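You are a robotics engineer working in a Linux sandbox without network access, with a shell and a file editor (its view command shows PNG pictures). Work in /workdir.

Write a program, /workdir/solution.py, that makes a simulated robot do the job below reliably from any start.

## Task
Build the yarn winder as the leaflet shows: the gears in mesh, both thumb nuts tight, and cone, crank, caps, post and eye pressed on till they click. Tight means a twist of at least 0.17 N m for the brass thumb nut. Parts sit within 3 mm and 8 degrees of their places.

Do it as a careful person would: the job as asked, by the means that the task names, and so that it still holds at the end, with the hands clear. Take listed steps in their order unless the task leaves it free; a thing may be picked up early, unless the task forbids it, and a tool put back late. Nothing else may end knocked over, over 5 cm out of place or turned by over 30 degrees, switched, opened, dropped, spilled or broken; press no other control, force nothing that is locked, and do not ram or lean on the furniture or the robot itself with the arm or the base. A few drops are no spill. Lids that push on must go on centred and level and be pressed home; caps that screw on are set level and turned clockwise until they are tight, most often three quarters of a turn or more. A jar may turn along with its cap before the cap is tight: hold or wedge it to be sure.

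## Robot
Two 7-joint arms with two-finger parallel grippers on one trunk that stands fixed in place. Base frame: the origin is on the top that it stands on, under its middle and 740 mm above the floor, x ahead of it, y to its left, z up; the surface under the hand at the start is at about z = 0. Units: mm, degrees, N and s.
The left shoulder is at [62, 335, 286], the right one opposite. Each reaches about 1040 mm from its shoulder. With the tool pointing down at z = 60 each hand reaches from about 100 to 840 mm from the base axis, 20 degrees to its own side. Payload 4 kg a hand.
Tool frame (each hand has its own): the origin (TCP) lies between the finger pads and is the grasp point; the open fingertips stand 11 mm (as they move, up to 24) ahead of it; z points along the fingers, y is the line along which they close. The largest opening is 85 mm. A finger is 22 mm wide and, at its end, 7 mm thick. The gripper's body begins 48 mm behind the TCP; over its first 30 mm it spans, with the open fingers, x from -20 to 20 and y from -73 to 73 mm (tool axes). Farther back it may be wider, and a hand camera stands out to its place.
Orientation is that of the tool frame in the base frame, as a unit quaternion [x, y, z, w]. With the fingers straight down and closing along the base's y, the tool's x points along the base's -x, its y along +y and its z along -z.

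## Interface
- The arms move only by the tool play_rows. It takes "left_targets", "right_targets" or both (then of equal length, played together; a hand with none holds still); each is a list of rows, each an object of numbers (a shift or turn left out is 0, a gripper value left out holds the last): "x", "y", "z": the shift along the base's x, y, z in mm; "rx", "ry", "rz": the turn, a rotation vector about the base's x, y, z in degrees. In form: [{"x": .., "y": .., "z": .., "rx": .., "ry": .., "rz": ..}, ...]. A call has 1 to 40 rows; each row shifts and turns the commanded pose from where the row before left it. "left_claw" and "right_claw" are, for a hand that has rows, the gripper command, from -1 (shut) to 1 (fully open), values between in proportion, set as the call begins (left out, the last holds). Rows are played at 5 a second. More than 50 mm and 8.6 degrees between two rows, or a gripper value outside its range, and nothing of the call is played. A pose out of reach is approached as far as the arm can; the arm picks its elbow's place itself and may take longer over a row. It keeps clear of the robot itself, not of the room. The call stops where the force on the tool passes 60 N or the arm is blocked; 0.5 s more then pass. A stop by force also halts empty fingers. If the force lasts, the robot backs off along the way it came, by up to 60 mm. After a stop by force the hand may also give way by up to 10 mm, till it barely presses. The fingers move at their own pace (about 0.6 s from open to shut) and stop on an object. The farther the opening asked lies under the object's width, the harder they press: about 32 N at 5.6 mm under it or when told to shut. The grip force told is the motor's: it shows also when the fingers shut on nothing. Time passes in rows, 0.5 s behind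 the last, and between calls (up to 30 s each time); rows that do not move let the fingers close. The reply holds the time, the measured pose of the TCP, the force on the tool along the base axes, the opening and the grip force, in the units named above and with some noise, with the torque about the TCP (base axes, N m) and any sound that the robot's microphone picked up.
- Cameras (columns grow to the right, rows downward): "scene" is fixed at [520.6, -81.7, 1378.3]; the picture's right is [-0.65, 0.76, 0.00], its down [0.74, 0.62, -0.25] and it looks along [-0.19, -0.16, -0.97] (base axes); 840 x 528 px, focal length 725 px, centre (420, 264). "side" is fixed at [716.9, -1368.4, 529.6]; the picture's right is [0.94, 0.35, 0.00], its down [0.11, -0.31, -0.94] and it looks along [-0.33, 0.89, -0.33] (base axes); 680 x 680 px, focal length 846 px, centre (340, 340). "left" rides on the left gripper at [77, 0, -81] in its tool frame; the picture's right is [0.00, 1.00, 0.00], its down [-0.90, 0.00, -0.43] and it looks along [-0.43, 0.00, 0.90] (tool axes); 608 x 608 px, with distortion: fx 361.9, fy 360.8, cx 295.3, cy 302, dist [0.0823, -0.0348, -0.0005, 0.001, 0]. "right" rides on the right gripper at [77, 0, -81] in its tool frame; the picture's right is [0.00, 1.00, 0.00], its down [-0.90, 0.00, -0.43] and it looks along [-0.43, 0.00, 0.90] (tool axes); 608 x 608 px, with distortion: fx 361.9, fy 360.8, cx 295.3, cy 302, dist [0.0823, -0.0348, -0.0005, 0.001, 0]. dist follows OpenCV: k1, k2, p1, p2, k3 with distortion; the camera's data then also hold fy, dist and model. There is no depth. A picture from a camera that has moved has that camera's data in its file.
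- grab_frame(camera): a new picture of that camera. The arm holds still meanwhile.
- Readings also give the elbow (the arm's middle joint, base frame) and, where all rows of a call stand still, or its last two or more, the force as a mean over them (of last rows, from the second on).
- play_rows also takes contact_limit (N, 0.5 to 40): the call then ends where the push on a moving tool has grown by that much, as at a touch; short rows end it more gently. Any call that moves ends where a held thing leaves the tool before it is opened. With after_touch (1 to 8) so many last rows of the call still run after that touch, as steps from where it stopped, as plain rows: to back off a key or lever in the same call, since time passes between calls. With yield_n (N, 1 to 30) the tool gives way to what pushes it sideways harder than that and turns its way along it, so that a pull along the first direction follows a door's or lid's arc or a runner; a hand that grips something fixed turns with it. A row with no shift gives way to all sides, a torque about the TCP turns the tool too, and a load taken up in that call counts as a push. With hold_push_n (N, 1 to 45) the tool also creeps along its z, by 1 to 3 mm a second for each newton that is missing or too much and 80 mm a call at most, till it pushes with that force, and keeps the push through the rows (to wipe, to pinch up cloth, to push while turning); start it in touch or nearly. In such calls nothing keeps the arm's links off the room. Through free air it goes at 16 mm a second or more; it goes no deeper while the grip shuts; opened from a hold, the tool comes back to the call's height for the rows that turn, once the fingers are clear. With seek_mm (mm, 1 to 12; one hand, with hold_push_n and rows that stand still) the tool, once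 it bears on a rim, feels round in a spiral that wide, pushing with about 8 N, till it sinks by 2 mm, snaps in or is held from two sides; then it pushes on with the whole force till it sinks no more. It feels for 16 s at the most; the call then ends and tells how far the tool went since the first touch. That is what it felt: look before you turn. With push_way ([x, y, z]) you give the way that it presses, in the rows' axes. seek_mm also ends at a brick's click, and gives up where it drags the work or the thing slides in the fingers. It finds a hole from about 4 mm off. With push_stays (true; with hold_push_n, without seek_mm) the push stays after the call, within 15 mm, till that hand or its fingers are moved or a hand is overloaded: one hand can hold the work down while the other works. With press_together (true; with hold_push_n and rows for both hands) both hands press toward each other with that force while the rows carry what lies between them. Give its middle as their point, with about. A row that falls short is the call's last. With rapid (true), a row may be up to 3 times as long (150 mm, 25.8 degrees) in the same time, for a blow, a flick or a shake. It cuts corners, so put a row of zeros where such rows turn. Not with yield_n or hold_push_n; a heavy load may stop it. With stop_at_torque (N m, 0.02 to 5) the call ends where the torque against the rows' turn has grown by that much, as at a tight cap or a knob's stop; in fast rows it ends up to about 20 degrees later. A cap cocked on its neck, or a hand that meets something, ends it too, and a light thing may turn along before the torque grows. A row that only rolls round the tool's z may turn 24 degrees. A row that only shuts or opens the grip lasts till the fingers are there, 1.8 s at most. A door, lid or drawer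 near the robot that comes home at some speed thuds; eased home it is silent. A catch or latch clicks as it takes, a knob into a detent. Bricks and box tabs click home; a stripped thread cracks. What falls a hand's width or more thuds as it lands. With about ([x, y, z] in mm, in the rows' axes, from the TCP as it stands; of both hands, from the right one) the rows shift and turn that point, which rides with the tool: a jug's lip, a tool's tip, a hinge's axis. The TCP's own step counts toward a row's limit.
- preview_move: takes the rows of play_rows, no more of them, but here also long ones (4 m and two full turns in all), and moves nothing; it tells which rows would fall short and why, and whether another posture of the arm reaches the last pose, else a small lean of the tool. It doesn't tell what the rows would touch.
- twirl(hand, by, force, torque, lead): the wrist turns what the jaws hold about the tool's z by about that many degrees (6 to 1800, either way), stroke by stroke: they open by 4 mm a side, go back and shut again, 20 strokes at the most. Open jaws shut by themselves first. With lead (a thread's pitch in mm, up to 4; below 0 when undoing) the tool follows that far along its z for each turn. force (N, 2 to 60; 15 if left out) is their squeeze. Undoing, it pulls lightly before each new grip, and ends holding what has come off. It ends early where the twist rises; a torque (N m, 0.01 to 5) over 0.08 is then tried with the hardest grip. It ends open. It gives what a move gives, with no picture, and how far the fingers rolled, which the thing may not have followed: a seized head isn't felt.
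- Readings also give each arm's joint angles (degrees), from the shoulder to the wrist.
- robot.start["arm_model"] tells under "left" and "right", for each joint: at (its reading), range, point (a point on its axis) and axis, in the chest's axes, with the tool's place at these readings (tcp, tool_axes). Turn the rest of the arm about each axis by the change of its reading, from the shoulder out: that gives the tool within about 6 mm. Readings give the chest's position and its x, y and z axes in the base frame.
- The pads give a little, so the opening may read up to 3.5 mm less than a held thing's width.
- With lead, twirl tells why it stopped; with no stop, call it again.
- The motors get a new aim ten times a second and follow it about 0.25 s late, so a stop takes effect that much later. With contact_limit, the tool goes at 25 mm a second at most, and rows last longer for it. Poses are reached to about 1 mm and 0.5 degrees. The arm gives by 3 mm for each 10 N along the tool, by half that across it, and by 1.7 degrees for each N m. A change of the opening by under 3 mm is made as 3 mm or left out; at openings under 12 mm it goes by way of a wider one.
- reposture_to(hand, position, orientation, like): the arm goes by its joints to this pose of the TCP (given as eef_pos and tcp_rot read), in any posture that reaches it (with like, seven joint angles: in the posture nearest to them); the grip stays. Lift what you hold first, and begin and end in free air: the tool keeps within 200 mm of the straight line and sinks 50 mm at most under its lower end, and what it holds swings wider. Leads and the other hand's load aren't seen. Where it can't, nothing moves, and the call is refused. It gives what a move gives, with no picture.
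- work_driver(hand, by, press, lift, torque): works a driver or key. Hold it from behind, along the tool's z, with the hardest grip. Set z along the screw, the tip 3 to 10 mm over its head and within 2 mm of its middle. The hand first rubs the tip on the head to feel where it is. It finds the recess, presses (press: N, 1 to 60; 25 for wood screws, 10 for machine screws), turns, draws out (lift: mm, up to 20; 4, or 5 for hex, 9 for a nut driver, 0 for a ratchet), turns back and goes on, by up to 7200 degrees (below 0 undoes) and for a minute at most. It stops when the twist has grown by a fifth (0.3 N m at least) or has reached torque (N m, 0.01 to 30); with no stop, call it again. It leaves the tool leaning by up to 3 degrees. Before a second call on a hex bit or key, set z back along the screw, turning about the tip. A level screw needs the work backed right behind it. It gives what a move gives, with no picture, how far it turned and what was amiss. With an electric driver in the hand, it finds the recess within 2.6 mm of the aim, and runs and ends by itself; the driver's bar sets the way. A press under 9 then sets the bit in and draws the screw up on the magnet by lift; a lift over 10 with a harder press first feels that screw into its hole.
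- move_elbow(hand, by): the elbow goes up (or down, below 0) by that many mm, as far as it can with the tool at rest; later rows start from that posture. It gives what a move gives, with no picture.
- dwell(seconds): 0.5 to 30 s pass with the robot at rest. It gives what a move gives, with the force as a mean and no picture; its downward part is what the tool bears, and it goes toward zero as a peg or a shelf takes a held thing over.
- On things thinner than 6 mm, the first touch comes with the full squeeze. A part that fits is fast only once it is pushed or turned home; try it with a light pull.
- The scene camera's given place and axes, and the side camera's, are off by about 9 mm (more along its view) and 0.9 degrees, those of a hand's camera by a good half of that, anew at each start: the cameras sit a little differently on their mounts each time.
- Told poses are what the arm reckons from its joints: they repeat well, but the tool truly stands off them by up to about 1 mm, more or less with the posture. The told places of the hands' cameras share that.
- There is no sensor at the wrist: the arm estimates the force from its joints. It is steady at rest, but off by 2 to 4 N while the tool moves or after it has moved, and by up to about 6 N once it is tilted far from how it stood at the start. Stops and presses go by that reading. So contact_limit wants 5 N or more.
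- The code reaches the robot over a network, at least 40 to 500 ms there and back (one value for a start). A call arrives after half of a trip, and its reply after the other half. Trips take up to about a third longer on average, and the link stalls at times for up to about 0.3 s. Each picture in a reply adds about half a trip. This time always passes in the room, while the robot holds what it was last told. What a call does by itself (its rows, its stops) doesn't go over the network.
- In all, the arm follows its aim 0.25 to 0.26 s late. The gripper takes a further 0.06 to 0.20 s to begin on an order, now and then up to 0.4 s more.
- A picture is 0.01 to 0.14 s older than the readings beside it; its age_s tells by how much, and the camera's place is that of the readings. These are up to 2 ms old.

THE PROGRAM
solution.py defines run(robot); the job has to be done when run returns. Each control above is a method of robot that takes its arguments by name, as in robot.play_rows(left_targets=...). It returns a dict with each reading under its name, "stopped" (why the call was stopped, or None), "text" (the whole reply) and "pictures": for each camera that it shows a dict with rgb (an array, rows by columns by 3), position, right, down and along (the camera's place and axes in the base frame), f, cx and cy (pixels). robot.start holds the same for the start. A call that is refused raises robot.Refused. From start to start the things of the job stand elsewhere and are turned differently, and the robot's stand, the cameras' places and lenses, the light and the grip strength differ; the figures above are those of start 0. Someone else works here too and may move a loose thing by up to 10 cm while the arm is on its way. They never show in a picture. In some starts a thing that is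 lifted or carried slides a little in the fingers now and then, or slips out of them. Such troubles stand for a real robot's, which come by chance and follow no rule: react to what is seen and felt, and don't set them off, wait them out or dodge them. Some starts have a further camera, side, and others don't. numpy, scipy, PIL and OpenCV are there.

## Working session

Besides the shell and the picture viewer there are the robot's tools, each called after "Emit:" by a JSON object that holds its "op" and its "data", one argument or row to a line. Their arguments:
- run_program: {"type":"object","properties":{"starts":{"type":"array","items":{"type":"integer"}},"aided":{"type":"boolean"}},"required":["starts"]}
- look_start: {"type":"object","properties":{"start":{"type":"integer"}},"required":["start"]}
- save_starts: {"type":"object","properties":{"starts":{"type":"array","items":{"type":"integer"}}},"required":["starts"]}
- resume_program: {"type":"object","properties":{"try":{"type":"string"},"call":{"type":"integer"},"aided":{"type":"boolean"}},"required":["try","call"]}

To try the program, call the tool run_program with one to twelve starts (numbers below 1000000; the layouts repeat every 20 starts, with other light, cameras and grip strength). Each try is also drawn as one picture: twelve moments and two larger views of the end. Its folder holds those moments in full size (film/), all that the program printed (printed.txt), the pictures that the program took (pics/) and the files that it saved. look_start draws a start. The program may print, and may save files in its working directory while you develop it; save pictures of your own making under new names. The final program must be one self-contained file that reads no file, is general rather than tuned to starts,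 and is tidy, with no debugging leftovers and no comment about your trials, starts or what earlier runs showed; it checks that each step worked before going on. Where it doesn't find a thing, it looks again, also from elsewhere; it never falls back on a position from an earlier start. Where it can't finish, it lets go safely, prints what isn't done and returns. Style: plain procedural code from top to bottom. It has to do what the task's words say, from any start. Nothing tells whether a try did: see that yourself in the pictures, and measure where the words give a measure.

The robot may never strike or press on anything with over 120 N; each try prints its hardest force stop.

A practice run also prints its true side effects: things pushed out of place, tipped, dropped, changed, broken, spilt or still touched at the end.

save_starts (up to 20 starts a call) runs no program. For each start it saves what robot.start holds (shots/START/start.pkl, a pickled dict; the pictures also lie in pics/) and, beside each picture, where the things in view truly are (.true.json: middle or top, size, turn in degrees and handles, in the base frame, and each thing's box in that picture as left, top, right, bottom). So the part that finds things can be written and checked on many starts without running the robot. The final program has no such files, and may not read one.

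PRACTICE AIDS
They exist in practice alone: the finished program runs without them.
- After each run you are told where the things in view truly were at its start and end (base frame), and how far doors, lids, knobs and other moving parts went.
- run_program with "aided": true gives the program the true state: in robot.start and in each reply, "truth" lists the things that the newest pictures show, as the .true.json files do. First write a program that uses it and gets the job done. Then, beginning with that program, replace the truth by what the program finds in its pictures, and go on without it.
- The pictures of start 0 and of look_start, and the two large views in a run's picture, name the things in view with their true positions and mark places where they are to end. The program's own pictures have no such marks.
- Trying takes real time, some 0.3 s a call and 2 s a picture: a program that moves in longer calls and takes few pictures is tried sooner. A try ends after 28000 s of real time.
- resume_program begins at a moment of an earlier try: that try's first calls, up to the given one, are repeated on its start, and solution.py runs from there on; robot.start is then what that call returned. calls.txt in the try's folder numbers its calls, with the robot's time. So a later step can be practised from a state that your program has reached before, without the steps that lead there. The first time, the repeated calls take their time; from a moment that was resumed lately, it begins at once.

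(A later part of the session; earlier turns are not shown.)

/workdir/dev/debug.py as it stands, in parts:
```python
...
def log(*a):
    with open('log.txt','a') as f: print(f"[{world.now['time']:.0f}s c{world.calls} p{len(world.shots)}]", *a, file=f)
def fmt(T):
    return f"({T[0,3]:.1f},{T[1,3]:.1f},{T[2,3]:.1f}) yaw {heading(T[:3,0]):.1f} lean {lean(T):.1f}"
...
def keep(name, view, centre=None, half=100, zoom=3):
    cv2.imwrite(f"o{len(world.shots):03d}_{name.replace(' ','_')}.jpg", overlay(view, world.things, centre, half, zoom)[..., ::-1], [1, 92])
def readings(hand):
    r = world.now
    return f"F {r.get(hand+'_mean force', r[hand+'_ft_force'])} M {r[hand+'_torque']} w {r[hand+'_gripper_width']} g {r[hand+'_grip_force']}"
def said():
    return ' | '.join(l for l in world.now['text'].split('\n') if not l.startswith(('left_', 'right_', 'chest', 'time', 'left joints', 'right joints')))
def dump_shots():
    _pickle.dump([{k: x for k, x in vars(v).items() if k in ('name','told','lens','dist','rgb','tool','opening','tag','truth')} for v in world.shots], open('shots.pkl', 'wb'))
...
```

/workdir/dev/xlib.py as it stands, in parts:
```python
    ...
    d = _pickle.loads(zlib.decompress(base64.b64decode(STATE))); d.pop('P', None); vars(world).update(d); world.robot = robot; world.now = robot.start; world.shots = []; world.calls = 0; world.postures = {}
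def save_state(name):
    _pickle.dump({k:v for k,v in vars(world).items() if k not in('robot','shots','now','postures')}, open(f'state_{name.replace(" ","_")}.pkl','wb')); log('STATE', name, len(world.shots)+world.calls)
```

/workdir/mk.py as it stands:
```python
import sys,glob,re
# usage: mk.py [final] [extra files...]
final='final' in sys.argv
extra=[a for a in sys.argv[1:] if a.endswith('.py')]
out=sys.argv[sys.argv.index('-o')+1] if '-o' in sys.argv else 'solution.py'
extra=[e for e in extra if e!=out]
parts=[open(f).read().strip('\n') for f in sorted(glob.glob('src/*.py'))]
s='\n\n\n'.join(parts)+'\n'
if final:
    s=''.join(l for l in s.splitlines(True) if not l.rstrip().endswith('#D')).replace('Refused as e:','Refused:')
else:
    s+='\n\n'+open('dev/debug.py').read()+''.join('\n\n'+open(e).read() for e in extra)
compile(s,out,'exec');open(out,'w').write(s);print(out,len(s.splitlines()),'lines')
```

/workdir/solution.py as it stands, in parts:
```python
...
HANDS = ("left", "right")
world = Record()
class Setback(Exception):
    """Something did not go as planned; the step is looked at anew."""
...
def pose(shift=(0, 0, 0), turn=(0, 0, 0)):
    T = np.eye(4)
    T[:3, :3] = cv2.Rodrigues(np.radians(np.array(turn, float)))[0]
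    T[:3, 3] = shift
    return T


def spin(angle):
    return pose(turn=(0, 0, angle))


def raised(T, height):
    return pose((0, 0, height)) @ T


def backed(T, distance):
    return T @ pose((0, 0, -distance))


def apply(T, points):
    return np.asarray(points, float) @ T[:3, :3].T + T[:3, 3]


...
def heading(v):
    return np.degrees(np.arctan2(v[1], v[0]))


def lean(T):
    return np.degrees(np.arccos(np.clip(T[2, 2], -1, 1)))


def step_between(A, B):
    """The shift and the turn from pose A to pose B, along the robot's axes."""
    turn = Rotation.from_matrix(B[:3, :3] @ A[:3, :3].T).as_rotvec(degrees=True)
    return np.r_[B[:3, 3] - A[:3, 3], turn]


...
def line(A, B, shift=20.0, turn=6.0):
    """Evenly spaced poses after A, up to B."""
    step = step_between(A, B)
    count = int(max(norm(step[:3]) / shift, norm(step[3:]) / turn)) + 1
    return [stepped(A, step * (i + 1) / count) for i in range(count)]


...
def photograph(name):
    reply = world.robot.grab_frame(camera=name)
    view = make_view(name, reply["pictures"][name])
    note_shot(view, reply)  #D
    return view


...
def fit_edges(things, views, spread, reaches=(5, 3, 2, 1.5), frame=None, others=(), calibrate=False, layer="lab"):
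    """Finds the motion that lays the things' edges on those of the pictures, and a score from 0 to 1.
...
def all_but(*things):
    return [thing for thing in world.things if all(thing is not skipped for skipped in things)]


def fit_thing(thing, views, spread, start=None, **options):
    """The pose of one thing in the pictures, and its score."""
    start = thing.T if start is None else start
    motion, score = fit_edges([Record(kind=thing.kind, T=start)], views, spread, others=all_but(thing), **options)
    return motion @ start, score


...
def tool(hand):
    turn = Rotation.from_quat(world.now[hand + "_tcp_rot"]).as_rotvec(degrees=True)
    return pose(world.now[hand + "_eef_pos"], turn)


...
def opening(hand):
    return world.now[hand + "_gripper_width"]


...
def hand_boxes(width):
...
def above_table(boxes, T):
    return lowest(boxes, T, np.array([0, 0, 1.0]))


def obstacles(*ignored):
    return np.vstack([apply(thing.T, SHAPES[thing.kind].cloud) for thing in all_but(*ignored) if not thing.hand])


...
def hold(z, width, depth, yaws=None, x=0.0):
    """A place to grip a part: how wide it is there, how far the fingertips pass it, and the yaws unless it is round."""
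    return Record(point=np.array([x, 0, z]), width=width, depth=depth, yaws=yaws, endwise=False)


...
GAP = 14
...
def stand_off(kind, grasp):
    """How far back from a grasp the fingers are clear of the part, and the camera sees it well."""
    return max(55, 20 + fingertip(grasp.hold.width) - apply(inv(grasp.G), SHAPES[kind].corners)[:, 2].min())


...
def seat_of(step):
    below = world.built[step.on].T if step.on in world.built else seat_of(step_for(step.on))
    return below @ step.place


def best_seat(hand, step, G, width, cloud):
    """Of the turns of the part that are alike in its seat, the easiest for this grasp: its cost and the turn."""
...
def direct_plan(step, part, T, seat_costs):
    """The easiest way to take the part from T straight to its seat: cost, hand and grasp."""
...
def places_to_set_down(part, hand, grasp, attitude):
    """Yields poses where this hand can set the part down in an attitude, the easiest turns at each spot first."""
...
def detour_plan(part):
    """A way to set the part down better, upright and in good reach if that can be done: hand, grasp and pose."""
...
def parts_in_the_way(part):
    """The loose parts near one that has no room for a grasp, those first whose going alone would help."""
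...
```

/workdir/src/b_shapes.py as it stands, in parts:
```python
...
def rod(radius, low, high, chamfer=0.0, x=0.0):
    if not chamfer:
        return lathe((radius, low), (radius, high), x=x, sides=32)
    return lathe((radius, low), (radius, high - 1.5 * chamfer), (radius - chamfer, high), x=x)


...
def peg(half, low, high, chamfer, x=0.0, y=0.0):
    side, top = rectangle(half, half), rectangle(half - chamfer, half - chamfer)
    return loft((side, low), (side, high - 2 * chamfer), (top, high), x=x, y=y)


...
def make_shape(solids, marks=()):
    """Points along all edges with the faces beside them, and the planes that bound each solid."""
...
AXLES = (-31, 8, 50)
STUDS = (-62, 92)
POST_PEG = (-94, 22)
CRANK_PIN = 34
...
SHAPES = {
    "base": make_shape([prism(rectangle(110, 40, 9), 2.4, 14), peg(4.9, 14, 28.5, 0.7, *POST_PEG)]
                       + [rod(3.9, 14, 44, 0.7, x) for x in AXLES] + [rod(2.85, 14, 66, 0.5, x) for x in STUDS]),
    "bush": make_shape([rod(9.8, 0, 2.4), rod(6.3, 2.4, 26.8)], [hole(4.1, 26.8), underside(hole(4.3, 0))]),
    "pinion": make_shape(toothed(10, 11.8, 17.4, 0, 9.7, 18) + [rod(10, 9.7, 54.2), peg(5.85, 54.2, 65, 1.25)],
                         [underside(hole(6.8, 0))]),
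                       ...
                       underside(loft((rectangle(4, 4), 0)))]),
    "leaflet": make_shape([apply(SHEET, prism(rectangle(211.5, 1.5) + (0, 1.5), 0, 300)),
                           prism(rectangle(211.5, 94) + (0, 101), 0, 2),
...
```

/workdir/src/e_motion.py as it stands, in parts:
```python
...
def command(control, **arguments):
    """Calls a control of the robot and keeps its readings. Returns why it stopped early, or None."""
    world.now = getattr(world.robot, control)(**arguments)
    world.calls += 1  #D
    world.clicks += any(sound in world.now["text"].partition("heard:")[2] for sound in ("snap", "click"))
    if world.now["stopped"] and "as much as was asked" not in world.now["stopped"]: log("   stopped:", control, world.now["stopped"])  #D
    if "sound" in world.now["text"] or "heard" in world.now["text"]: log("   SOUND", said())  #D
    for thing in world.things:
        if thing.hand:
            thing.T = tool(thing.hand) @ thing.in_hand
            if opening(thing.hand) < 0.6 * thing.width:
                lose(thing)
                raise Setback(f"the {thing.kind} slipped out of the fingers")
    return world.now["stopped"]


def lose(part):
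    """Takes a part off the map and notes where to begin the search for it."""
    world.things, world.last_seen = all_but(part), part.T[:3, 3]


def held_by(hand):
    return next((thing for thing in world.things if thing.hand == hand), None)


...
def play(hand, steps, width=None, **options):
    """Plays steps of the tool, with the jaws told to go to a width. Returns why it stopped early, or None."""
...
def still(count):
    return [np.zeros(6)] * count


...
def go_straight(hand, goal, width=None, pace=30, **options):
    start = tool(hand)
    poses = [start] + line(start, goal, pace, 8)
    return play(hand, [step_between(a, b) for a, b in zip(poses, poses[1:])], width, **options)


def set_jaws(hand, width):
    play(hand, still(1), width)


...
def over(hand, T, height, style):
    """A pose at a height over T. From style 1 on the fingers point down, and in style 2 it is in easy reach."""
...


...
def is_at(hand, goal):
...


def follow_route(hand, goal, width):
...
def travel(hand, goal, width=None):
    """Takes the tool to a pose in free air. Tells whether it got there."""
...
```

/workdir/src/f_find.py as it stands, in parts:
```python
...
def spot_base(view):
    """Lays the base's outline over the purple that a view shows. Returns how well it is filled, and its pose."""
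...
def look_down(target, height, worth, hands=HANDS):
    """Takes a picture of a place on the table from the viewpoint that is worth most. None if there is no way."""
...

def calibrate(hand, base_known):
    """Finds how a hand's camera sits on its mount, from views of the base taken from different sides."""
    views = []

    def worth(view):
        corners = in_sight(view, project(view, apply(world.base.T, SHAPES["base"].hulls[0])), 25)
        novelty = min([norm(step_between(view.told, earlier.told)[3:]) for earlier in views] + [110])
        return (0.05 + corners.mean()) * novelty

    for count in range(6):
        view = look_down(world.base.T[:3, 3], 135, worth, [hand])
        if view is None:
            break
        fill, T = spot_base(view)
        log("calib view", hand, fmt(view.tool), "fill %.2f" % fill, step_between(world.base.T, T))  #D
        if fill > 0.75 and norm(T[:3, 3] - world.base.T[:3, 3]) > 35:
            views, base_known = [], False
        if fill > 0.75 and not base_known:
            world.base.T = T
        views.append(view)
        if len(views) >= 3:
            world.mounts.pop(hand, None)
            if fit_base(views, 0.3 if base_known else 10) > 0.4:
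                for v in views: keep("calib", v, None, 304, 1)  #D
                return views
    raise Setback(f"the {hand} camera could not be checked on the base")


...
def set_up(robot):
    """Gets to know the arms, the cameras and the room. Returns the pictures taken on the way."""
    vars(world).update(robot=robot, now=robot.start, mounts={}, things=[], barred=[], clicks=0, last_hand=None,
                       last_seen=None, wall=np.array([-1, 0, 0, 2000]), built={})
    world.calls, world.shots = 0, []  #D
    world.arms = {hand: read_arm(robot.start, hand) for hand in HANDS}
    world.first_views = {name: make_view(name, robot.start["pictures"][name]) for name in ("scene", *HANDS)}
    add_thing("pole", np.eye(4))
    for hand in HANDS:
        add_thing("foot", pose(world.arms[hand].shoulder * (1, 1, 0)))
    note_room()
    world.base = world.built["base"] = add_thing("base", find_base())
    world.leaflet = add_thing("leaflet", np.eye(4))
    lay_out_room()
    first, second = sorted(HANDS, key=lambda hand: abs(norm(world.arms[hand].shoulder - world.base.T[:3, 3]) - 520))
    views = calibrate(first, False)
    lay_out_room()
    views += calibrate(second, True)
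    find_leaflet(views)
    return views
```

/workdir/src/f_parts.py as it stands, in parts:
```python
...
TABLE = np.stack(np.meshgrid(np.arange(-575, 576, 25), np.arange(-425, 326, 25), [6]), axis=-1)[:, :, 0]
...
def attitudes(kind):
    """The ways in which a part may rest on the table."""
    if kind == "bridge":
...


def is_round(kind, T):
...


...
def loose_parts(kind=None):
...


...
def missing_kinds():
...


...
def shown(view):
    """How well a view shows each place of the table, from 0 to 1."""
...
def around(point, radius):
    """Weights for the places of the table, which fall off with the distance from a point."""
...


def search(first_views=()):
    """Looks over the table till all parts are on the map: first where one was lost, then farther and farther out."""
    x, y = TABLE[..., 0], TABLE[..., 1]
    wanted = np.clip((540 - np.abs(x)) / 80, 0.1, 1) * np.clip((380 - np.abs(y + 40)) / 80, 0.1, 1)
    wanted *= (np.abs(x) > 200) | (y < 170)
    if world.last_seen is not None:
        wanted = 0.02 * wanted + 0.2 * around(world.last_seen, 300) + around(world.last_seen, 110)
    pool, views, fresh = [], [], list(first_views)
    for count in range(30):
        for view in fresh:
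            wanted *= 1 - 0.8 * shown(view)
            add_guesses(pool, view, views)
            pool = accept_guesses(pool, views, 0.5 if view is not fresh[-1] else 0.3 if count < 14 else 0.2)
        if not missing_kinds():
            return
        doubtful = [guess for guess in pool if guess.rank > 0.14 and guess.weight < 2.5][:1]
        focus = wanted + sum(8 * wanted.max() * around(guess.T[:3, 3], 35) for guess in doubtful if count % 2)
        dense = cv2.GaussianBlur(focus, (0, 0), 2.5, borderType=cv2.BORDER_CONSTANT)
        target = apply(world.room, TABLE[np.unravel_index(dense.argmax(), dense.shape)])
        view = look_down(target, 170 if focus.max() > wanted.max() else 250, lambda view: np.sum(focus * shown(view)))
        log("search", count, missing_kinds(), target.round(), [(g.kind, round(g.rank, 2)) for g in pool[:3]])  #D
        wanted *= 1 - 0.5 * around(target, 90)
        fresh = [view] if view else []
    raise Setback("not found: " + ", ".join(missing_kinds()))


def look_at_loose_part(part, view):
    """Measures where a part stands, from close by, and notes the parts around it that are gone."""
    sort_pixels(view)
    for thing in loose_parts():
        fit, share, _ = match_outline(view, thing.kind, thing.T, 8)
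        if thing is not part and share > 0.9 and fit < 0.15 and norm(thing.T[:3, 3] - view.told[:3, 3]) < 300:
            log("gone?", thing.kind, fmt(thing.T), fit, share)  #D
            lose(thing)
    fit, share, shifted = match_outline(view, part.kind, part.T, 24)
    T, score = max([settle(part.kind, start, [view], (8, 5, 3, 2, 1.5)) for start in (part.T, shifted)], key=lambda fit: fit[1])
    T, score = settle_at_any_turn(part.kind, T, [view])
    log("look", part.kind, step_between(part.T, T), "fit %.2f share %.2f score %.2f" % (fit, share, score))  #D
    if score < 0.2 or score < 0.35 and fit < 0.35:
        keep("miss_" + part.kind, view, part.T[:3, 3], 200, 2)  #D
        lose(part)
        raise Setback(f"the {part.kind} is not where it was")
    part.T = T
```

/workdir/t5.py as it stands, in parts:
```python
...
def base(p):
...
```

```bash
cd /workdir && python3 - <<'EOF'
s=open('src/f_parts.py').read()
s=s.replace('''    pool, views, fresh = [], [], list(first_views)
''','''    pool, views, fresh, patience = [], [], list(first_views), np.ones_like(wanted)
''')
a=s.index("        doubtful = [guess"); b=s.index('        log("search"')
s=s[:a]+'''        doubts = sum((guess.rank * around(guess.T[:3, 3], 35) * patience for guess in pool[:3]), 0 * wanted)
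        closer = count > 1 and count % 2 == 0 and doubts.max() > 0.13
        focus = doubts if closer else wanted
        dense = cv2.GaussianBlur(focus, (0, 0), 1 if closer else 2.5, borderType=cv2.BORDER_CONSTANT)
        target = apply(world.room, TABLE[np.unravel_index(dense.argmax(), dense.shape)])
        view = look_down(target, 160 if closer else 250, lambda view: np.sum(focus * shown(view)))
        patience *= 1 - 0.6 * around(target, 60) * closer
'''+s[b:]
s=s.replace("if thing is not part and share > 0.9 and fit < 0.15 and","if thing is not part and world.setbacks < 2 and share > 0.9 and fit < 0.15 and")
s=s.replace('''        raise Setback(f"the {part.kind} is not where it was")
    part.T = T
''','''    part.T = T
    if missing_kinds():
        raise Setback(f"the {missing_kinds()[0]} is not where it was")
''')
open('src/f_parts.py','w').write(s)

s=open('src/f_find.py').read()
s=s.replace("last_seen=None, wall","last_seen=None, setbacks=0, odds_of_a_fall=0.6, wall")
open('src/f_find.py','w').write(s)

s=open('src/b_shapes.py').read()
s=s.replace('''    "leaflet": make''','''    "square": make_shape([rod(10, 45, 54.2), peg(5.85, 54.2, 65, 1.25)]),
    "leaflet": make''')
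open('src/b_shapes.py','w').write(s)

s=open('src/e_motion.py').read()
s=s.replace('''            if opening(thing.hand) < 0.6 * thing.width:
                lose(thing)
''','''            if opening(thing.hand) < 0.6 * thing.width:
                lose(thing)
                world.odds_of_a_fall = 0.9
''')
open('src/e_motion.py','w').write(s)
EOF
cat > src/h_handle.py <<'EOF'
# ---------------------------------------------------------------- taking and setting down

def reach(hand, goal, width=None, work=None):
    """Travels to a pose; where that fails, the pose of the work there is not planned again."""
    if not travel(hand, goal, width):
        world.barred.append((hand, goal if work is None else work))
        raise Setback(f"the {hand} arm found no way")


def grip(part, hand, grasp):
    """Goes in along the fingers and shuts them on a part."""
    goal, before = part.T @ grasp.G, tool(hand)
    go_straight(hand, goal, contact_limit=10)
    if is_at(hand, goal):
        set_jaws(hand, 0)
    log("grip", part.kind, hand, "tilt", grasp.tilt, step_between(goal, tool(hand)), readings(hand))  #D
    if not -4 < opening(hand) - grasp.hold.width < 3:
        set_jaws(hand, grasp.hold.width + GAP)
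        go_straight(hand, before)
        raise Setback(f"the grip on the {part.kind} failed")
    in_hand = inv(tool(hand)) @ part.T
    part.in_hand = pose((0, -apply(in_hand, grasp.hold.point)[1], 0)) @ in_hand
    part.hand, part.width, part.grasp = hand, grasp.hold.width, grasp


def take(part, hand, grasp):
    """Looks at a part from close by, grips it and lifts it. Leaves it if it stands other than was planned for."""
    distance, planned = stand_off(part.kind, grasp), part.T @ grasp.G
    reach(hand, backed(planned, distance), grasp.hold.width + GAP, planned)
    view = photograph(hand)
    look_at_loose_part(part, view)
    keep("take_" + part.kind, view, part.T[:3, 3], 150, 2)  #D
    if norm(step_between(planned, part.T @ grasp.G)) > 9:
        return False
    go_straight(hand, backed(part.T @ grasp.G, distance - 12), grasp.hold.width + GAP)
    grip(part, hand, grasp)
    go_straight(hand, raised(tool(hand), 35))
    return True


def look_at_held_part(part, view):
    """Measures how a part sits in the fingers, where it may have slid or swung."""
    frame = view.tool @ pose(apply(part.in_hand, part.grasp.hold.point))
    T, score = fit_thing(part, [view], (1, 0.4, 0.3, 0, 0, 2), frame=frame, reaches=(4, 2, 1.5))
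    first = step_between(part.in_hand, inv(view.tool) @ T), score  #D
    best = 1.12 * score
    for slide, swing in ((0, 0), (4, 0), (-4, 0), (0, 8), (0, -8), (0, 18), (0, -18), (9, 0)):
        start = frame @ pose((0, 0, slide), (0, swing, 0)) @ inv(frame) @ part.T
        other, other_score = fit_thing(part, [view], (3, 0.4, 3, 0, 6, 5), start, frame=frame, reaches=(9, 5, 3, 2, 1.5))
        if not slide and not swing: second = step_between(part.in_hand, inv(view.tool) @ other), other_score  #D
        other_score -= 0.006 * np.degrees(np.arccos(min(other[:3, 2] @ part.T[:3, 2], 1)))
        if other_score > best:
            T, best = other, other_score
    log("in hand", part.kind, "tight", first[0], "%.2f" % first[1], "loose", second[0], "%.2f" % second[1], *(["USED", step_between(part.in_hand, inv(view.tool) @ T), "%.2f" % best] if best > 1.12 * score else []))  #D
    part.T, part.in_hand = T, inv(view.tool) @ T


def let_go(part, gap=GAP):
    hand, part.hand = part.hand, None
    set_jaws(hand, part.width + gap)


def set_down(part, T):
    """Stands a held part on the table at pose T."""
    hand = part.hand
    reach(hand, raised(T, 30) @ inv(part.in_hand), work=T @ part.grasp.G)
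    view = photograph(hand)
    look_at_held_part(part, view)
    keep("down_" + part.kind, view, part.T[:3, 3], 150, 2)  #D
    goal = T @ inv(part.in_hand)
    goal = raised(goal, max(2.5 - above_table(hand_boxes(part.width), goal), 0))
    go_straight(hand, raised(goal, 8))
    go_straight(hand, raised(goal, -2), pace=3, contact_limit=5)
    log("set down", part.kind, step_between(T, part.T), readings(hand))  #D
    let_go(part)
    part.T = T
    go_straight(hand, backed(tool(hand), stand_off(part.kind, part.grasp)))


def put_aside(part):
    """Sets a held part down at a free place, upright if its grasp allows."""
    grasp = Record(**{**vars(part.grasp), "G": inv(part.in_hand)})
    usable = sorted(attitudes(part.kind), key=lambda attitude: (lean(attitude) > 1, -lean(attitude @ grasp.G)))
    for attitude in usable:
        for T in itertools.islice(places_to_set_down(part, part.hand, grasp, attitude), 6):
            if travel(part.hand, raised(T, 30) @ grasp.G):
                return set_down(part, T)
    raise Setback(f"there is no place to set the {part.kind} down")


def move_to_better_place(part):
    """Stands a part up in good reach, or else clears a neighbour away from it."""
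    plan = detour_plan(part)
    for other in [] if plan else parts_in_the_way(part):
        plan = detour_plan(other)
        if plan:
            part = other
            break
    if not plan:
        raise Setback(f"no hand can get at the {part.kind}")
    hand, grasp, T = plan
    log("detour", part.kind, hand, grasp.tilt, fmt(part.T), "to", fmt(T))  #D
    if take(part, hand, grasp):
        set_down(part, T)


def fetch(step):
    """Gets a part for the step into a hand that can build it in."""
    for _ in range(8):
        seat_costs = {}
        plans = [direct_plan(step, part, part.T, seat_costs) + (part,) for part in loose_parts(step.kind)]
        cost, hand, grasp, part = min(plans, key=lambda plan: plan[0])
        if cost == np.inf:
            move_to_better_place(part)
        elif take(part, hand, grasp):
            return part
    raise Setback(f"the {step.kind} could not be brought to hand")
EOF
cat > src/i_build.py <<'EOF'
# ---------------------------------------------------------------- building

def make_step(name, kind, on, place, entry, fit="loose", alike=15, turns=(), sweep=0):
    """A step of the leaflet.

    entry: the height over its seat where the part meets what takes it. alike: the turn after which it looks the same.
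    turns: the turns to try where it stops short. sweep: how far the hand has to turn with it.
    """
    rest = {"loose": 2, "socket": 2, "thread": 8, "click": 4.5}[fit]
    return Record(name=name, kind=kind, on=on, place=pose(place), entry=entry, fit=fit, alike=alike, turns=turns,
                  sweep=sweep, rest=rest)


MESH, SQUARE = (6, -6, 12, -12, 18), (5, -5)
STEPS = [
    make_step("first bush", "bush", "base", (AXLES[0], 0, 14), 30),
    make_step("second bush", "bush", "base", (AXLES[1], 0, 14), 30),
    make_step("third bush", "bush", "base", (AXLES[2], 0, 14), 30),
    make_step("pinion", "pinion", "base", (AXLES[0], 0, 16.9), 27, alike=180),
    make_step("double gear", "double gear", "base", (AXLES[1], 0, 16.9), 27, alike=180, turns=MESH),
    make_step("drive gear", "drive gear", "base", (AXLES[2], 0, 16.9), 27, alike=180, turns=MESH),
    make_step("first spacer", "spacer", "base", (STUDS[0], 0, 14), 52),
    make_step("second spacer", "spacer", "base", (STUDS[1], 0, 14), 52),
    make_step("bridge", "bridge", "base", (15, 0, 46), 36, alike=360, turns=(1, -1, 0)),
    make_step("first nut", "nut", "base", (STUDS[0], 0, 54), 12, "thread", sweep=72),
    make_step("second nut", "nut", "base", (STUDS[1], 0, 54), 12, "thread", sweep=72),
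    make_step("platter", "platter", "pinion", (0, 0, 55), 10, "socket", turns=range(-10, -101, -10), sweep=100),
    make_step("cone", "cone", "platter", (0, 0, 11), 16, "click"),
    make_step("green cap", "green cap", "cone", (0, 0, 70), 8, "click"),
    make_step("crank", "crank", "drive gear", (0, 0, 55), 10, "click", 360, SQUARE),
    make_step("grip", "grip", "crank", (CRANK_PIN, 0, 13), 32),
    make_step("end cap", "end cap", "crank", (CRANK_PIN, 0, 37.5), 7.5, "click"),
    make_step("post", "post", "base", (*POST_PEG, 14), 14.5, "click", 90, SQUARE),
    make_step("eye", "eye", "post", (0, 0, 91.7), 9.3, "click", 180, SQUARE),
]
TURNING = ("pinion", "double gear", "drive gear", "crank", "grip", "end cap")


def step_for(kind):
    return next(step for step in STEPS if step.kind == kind)


def move_built(name, motion):
    """Moves a built part on the map, with all that sits on it."""
    world.built[name].T = motion @ world.built[name].T
    for step in STEPS:
        if step.on == name and step.name in world.built:
            move_built(step.name, motion)


def fit_winder(view, start, reaches=(8, 5, 3, 2, 1.5)):
    """Fits the parts that don't turn, from a start pose of the base. Returns the pose and the score."""
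    things = [thing for thing in world.built.values() if thing.kind not in TURNING]
    moved = [Record(kind=thing.kind, T=start @ inv(world.base.T) @ thing.T) for thing in things]
    motion, score = fit_edges(moved, [view], (3, 3, 0, 0, 0, 1.5), reaches, others=all_but(*things))
    return motion @ start, score


def look_at_winder(view):
    """Follows the winder, which stands loose, by the edges of what is built so far."""
    T, score = fit_winder(view, world.base.T)
    if score < 0.42:
        starts = [world.base.T @ pose((x, y, 0)) for x, y in itertools.product((-6, 0, 6), repeat=2)]
        T, score = max([fit_winder(view, start) for start in starts], key=lambda fit: fit[1])
    log("winder", step_between(world.base.T, T), "%.2f" % score)  #D
    if score < 0.25:
        keep("lost_winder", view, None, 304, 1)  #D
        world.winder_lost = True
        raise Setback("the winder is not where it was")
    move_built("base", T @ inv(world.base.T))


def find_winder():
    """Finds the winder again after it has been moved."""
    views = []
    for _ in range(5):
        view = look_down(world.base.T[:3, 3], 250, lambda view: novelty(view, views))
        if view:
            views.append(view)
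            rough = spot_base(view)[1]
            starts = [rough @ pose((x, y, 0)) for x in range(-24, 25, 8) for y in (-6, 0, 6)]
            T, score = max([fit_winder(view, start) for start in starts], key=lambda fit: fit[1])
            log("find winder", fmt(T), score)  #D
            if score > 0.4:
                move_built("base", T @ inv(world.base.T))
                world.winder_lost = False
                return
    raise Setback("the winder was not found again")


def look_at_support(name, view):
    """Measures the part that takes the next one, which has some play and may have turned."""
    thing = world.built[name]
    kind = "square" if name in ("pinion", "drive gear") else thing.kind
    turns = range(-40, 41, 10) if name in ("drive gear", "crank") else [0]
    fits = [fit_edges([Record(kind=kind, T=thing.T @ spin(turn))], [view], (0.15, 0.15, 0, 0, 0, 8 * (len(turns) > 1)),
                      others=all_but(thing)) + (turn,) for turn in turns]
    motion, score, turn = max(fits, key=lambda fit: fit[1] - 0.001 * abs(fit[2]))
    T = motion @ thing.T @ spin(turn)
    log("support", name, step_between(thing.T, T), [round(float(f[1]), 2) for f in fits])  #D
    if score > 0.25 and norm(T[:3, 3] - thing.T[:3, 3]) < 2.5:
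        move_built(name, T @ inv(thing.T))


def height_over(part, seat):
    return part.T[2, 3] - seat[2, 3]


def line_up(part, step):
    """Brings a held part just over its seat, by a picture of both. Returns the seat."""
    hand = part.hand
    cost, turn = best_seat(hand, step, inv(part.in_hand), part.width, obstacles(part))
    if cost == np.inf:
        raise Setback(f"the {part.kind} can't be put in as it is held")
    for _ in range(3):
        goal = seat_of(step) @ spin(turn) @ inv(part.in_hand)
        reach(hand, raised(goal, step.entry + 14), work=goal)
        view = photograph(hand)
        look_at_held_part(part, view)
        look_at_winder(view)
        if step.on != "base":
            look_at_support(step.on, view)
        keep("line_" + part.kind, view, part.T[:3, 3], 200, 2)  #D
        seat = seat_of(step) @ spin(turn)
        if norm(step_between(goal, seat @ inv(part.in_hand))) < 7:
            break
    go_straight(hand, raised(seat, step.entry + 3) @ inv(part.in_hand))
    log("hover", step_between(seat, part.T), readings(hand))  #D
    return seat


def push(part, seat, force, **options):
    play(part.hand, still(4), hold_push_n=force, push_way=[0, 0, -1], **options)
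    log("push", force, options, step_between(seat, part.T), readings(part.hand), said())  #D


def work_down(part, step, seat):
    """Lowers a part, feeling and turning where it stops short. Tells whether it got down."""
    hand = part.hand
    go_straight(hand, raised(seat, -2) @ inv(part.in_hand), pace=4, contact_limit=7)
    log("lower", step_between(seat, part.T), readings(hand))  #D
    stuck_at = height_over(part, seat) if step.fit == "socket" and height_over(part, seat) > step.entry - 2 else np.inf
    for turn in (*step.turns, None):
        if step.rest < height_over(part, seat) < stuck_at - 1.2:
            before = height_over(part, seat)
            push(part, seat, 8, seek_mm=3)
            stuck_at = height_over(part, seat)
            if stuck_at < before - 2:
                seat = pose((part.T[:3, 3] - seat[:3, 3]) * (1, 1, 0)) @ seat
        if height_over(part, seat) <= step.rest or turn is None:
            break
        goal = raised(seat @ spin(turn), height_over(part, seat)) @ inv(part.in_hand)
        poses = [tool(hand)] + line(tool(hand), goal, 10, 5.5)
        play(hand, [step_between(a, b) for a, b in zip(poses, poses[1:])], hold_push_n=4, push_way=[0, 0, -1])
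        log("twist", turn, step_between(seat, part.T), readings(hand))  #D
    return height_over(part, seat) <= step.rest


def press_till_click(part, seat, clicks_before):
    for force in (22, 34, 44):
        if world.clicks == clicks_before:
            push(part, seat, force)
    return world.clicks > clicks_before


def screw_down(part, step, seat):
    """Turns a nut clockwise, stroke by stroke, till it takes the twist asked for. Tells whether it did."""
    hand, twists = part.hand, []
    home = raised(seat, 1) @ inv(part.in_hand)
    part.hand = None
    for stroke in range(60):
        stopped = play(hand, still(1) + [np.r_[0, 0, 0, 0, 0, -step.sweep / 4]] * 4, 0, stop_at_torque=0.3)
        twists.append(world.now[hand + "_torque"][2])
        log("stroke", stroke, step_between(home, tool(hand)), readings(hand), stopped)  #D
        if opening(hand) < 0.6 * part.width:
            return False
        if len(twists) > 24 and np.mean(twists[-4:]) > 0.13:
            return True
        back = step_between(tool(hand), home)
        play(hand, still(1) + [back * (1, 1, 1, 1, 1, 0)] + [back * (0, 0, 0, 0, 0, 0.25)] * 4, part.width + 8)
    return False


def height_as_seen(part, step, seat, hand):
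    """Draws the open hand back and measures how far over its seat the part sits; None if it is not there."""
    top = apply(raised(seat, step.entry), SHAPES[part.kind].corners)[:, 2].max()
    go_straight(hand, raised(tool(hand), max(top + 25 - tool(hand)[2, 3], 45)))
    view, on_base = photograph(hand), inv(world.base.T) @ seat
    look_at_winder(view)
    seat = world.base.T @ on_base
    spread = (0, 0, 2, 0, 0, 0 if is_round(part.kind, seat) else 8)
    fits = [fit_thing(part, [view], spread, raised(seat, height)) for height in np.arange(0, step.entry + 3, 3)]
    part.T, score = max(fits, key=lambda fit: fit[1] - 0.002 * abs(fit[0][2, 3] - seat[2, 3]))
    log("check", part.kind, step_between(seat, part.T), "%.2f" % score, [(e["foot_top_z"], e["yaw"], e["tilt"]) for e in view.truth or [] if norm(e["centre"] - apply(seat, SHAPES[part.kind].middle)) < 16 and part.kind.split()[-1] in e["name"]])  #D
    keep("done_" + part.kind, view, part.T[:3, 3], 200, 2)  #D
    return height_over(part, seat) if score > 0.15 else None


def put_in(part, step):
    """Builds a held part in, and checks that it sits home."""
    hand, clicks = part.hand, world.clicks
    for _ in range(4):
        seat = line_up(part, step)
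        if work_down(part, step, seat):
            break
        go_straight(hand, raised(tool(hand), step.entry + 10 - height_over(part, seat)), pace=8)
    else:
        raise Setback(f"the {step.name} would not go on")
    for _ in range(3):
        seat = seat @ spin(heading((inv(seat) @ part.T)[:3, 0]))
        fast = True
        if step.fit == "click":
            fast = press_till_click(part, seat, clicks)
        if step.fit == "thread":
            fast = screw_down(part, step, seat)
        part.hand, part.T = None, seat
        set_jaws(hand, part.width + 8)
        world.built[step.name] = part
        height = height_as_seen(part, step, seat, hand)
        if height is None:
            break
        if fast and height < 2.5:
            part.T = raised(part.T, -height)
            return
        seat = raised(part.T, -height)
        grip(part, hand, Record(**{**vars(part.grasp), "G": inv(part.T) @ raised(tool(hand), 0)}))
    del world.built[step.name]
    lose(part)
    raise Setback(f"the {step.name} does not sit as it should")


def tidy_up():
    """After a setback: frees the hands, and finds again whatever has gone astray."""
    for hand in HANDS:
        if held_by(hand):
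            put_aside(held_by(hand))
    if world.winder_lost:
        find_winder()
    if missing_kinds():
        search()


def build(step):
    world.barred = []
    for world.setbacks in range(10):
        try:
            tidy_up()
            save_state(step.name)  #D
            log("STEP", step.name, world.setbacks)  #D
            return put_in(fetch(step), step)
        except Setback as setback:
            print(f"{step.name}: {setback}")
            log("SETBACK", setback)  #D
    raise Setback(f"the {step.name} could not be built in")


def clear_hands():
    for hand in HANDS:
        try:
            if held_by(hand):
                put_aside(held_by(hand))
            follow_route(hand, over(hand, tool(hand), 300, 2), 85)
        except Setback as setback:
            print(setback)


def run(robot):
    try:
        search(set_up(robot))
        for step in STEPS:
            build(step)
        print("The yarn winder is built.")
    except Setback as setback:
        print(f"Stopped: {setback}. Not done:", ", ".join(step.name for step in STEPS if step.name not in world.built))
    clear_hands()
EOF
python3 - <<'EOF'
s=open('/workdir/src/f_find.py').read()
s=s.replace("setbacks=0,","setbacks=0, winder_lost=False,")
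s=s.replace('''def calibrate(hand, base_known):''','''def novelty(view, earlier_views):
    return min([norm(step_between(view.told, earlier.told)[3:]) for earlier in earlier_views] + [110])


def calibrate(hand, base_known):''')
s=s.replace('''        novelty = min([norm(step_between(view.told, earlier.told)[3:]) for earlier in views] + [110])
        return (0.05 + corners.mean()) * novelty
''','''        return (0.05 + corners.mean()) * novelty(view, views)
''')
open('/workdir/src/f_find.py','w').write(s)
s=open('/workdir/src/i_build.py').read()
s=s.replace('''        set_jaws(hand, part.width + 8)
        world.built''','''        set_jaws(hand, part.width + 8)
        yaw = heading(tool(hand)[:3, 0])
        world.built''').replace('''        grip(part, hand, Record(**{**vars(part.grasp), "G": inv(part.T) @ raised(tool(hand), 0)}))
''','''        grip(part, hand, part.grasp)
        work_down(part, step, seat)
''').replace("        yaw = heading(tool(hand)[:3, 0])\n","")
open('/workdir/src/i_build.py','w').write(s)
s=open('/workdir/dev/debug.py').read()
s+='''def save_state(name):
    _pickle.dump({k:v for k,v in vars(world).items() if k not in('robot','shots','now','postures','first_views')}, open(f'state_{name.replace(" ","_")}.pkl','wb')); log('STATE', name, len(world.shots)+world.calls)
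_run = run
def run(robot):
    t0 = _time.time()
    try: _run(robot)
    finally:
        log('END real %.0f cpu %.0f' % (_time.time() - t0, _time.process_time()))
        if DUMP: dump_shots()
DUMP = True
'''
open('/workdir/dev/debug.py','w').write(s)
EOF
python3 mk.py && python3 -m pyflakes solution.py 2>/dev/null | head
```

```text
solution.py 1888 lines
```

Emit:
{"op": "run_program", "data": {
  "starts": [3],
  "aided": true
}}

```text
start 3: the program did not end by itself; ended at 2958 s after 1278 calls; force stops 0; side effects: none; picture: runs/022_start3/film.png
truly, at the start (base frame, mm): brass bush middle [447.0, 6.0, 14.0], turned 105.0 degrees; brass bush middle [332.0, 182.0, 14.0], turned 28.0 degrees; brass bush middle [222.0, 84.0, 14.0], turned -12.0 degrees; blue pinion middle [464.0, 102.0, 33.0], turned 129.0 degrees; white double gear middle [157.0, 109.0, 19.0], turned 161.0 degrees; green drive gear middle [346.0, -354.0, 33.0], turned -4.0 degrees; black spacer middle [175.0, -10.0, 16.0], turned -176.0 degrees; black spacer middle [339.0, -452.0, 16.0], turned -48.0 degrees; grey bridge plate middle [486.0, -115.0, 16.0], turned -90.0 degrees; white crank grip middle [202.0, -174.0, 12.0], turned -114.0 degrees; blue platter middle [410.0, 222.0, 14.0], turned -130.0 degrees; brass thumb nut middle [501.0, -447.0, 7.0], turned -179.0 degrees; brass thumb nut middle [437.0, -289.0, 7.0], turned 140.0 degrees; purple crank middle [600.0, -381.0, 12.0], turned -45.0 degrees; black end cap middle [431.0, -447.0, 7.0], turned 44.0 degrees; white yarn cone middle [575.0, 181.0, 17.0], turned -178.0 degrees
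truly, at the end (base frame, mm): brass bush middle [366.0, -69.0, 28.0], turned -169.0 degrees; brass bush middle [366.0, -108.0, 28.0], turned 57.0 degrees; brass bush middle [366.0, -149.0, 28.0], turned 61.0 degrees; blue pinion middle [365.0, -69.0, 50.0], turned 90.0 degrees; white double gear middle [365.0, -108.0, 36.0], turned -90.0 degrees; green drive gear middle [366.0, -149.0, 50.0], turned 90.0 degrees; black spacer middle [366.0, -191.0, 30.0], turned -129.0 degrees; black spacer middle [365.0, -37.0, 30.0], turned -93.0 degrees; grey bridge plate middle [365.0, -114.0, 50.0], turned -90.0 degrees; white crank grip middle [202.0, -174.0, 12.0], turned -114.0 degrees; blue platter middle [410.0, 222.0, 14.0], turned -130.0 degrees; brass thumb nut middle [366.0, -38.0, 61.0], turned -34.0 degrees; brass thumb nut middle [437.0, -289.0, 7.0], turned 140.0 degrees; purple crank middle [600.0, -381.0, 12.0], turned -45.0 degrees; black end cap middle [431.0, -447.0, 7.0], turned 44.0 degrees; white yarn cone middle [575.0, 181.0, 17.0], turned -178.0 degrees
first nut: the first nut does not sit as it should
first nut: not found: nut
first nut: not found: nut
first nut: not found: nut
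first nut: not found: nut
first nut: not found: nut
first nut: not found: nut
first nut: not found: nut
Traceback (most recent call last):
  File "solution.py", line 1884, in run
    try: _run(robot)
         ~~~~^^^^^^^
  File "solution.py", line 1845, in run
    build(step)
    ~~~~~^^^^^^
  File "solution.py", line 1821, in build
    tidy_up()
    ~~~~~~~^^
  File "solution.py", line 1814, in tidy_up
    search()
    ~~~~~~^^
  File "solution.py", line 1225, in search
    view = look_down(target, 160 if closer else 250, lambda view: np.sum(focus * shown(view)))
  File "solution.py", line 887, in look_down
    return photograph(hand)
  File "solution.py", line 246, in photograph
    note_shot(view, reply)  #D
    ~~~~~~~~~^^^^^^^^^^^^^
  File "solution.py", line 1878, in note_shot
    if len(world.shots) > LIMIT[0] or world.calls > LIMIT[1]: raise KeyboardInterrupt('dev budget')
                                                              ^^^^^^^^^^^^^^^^^^^^^^^^^^^^^^^^^^^^^
KeyboardInterrupt: dev budget
```

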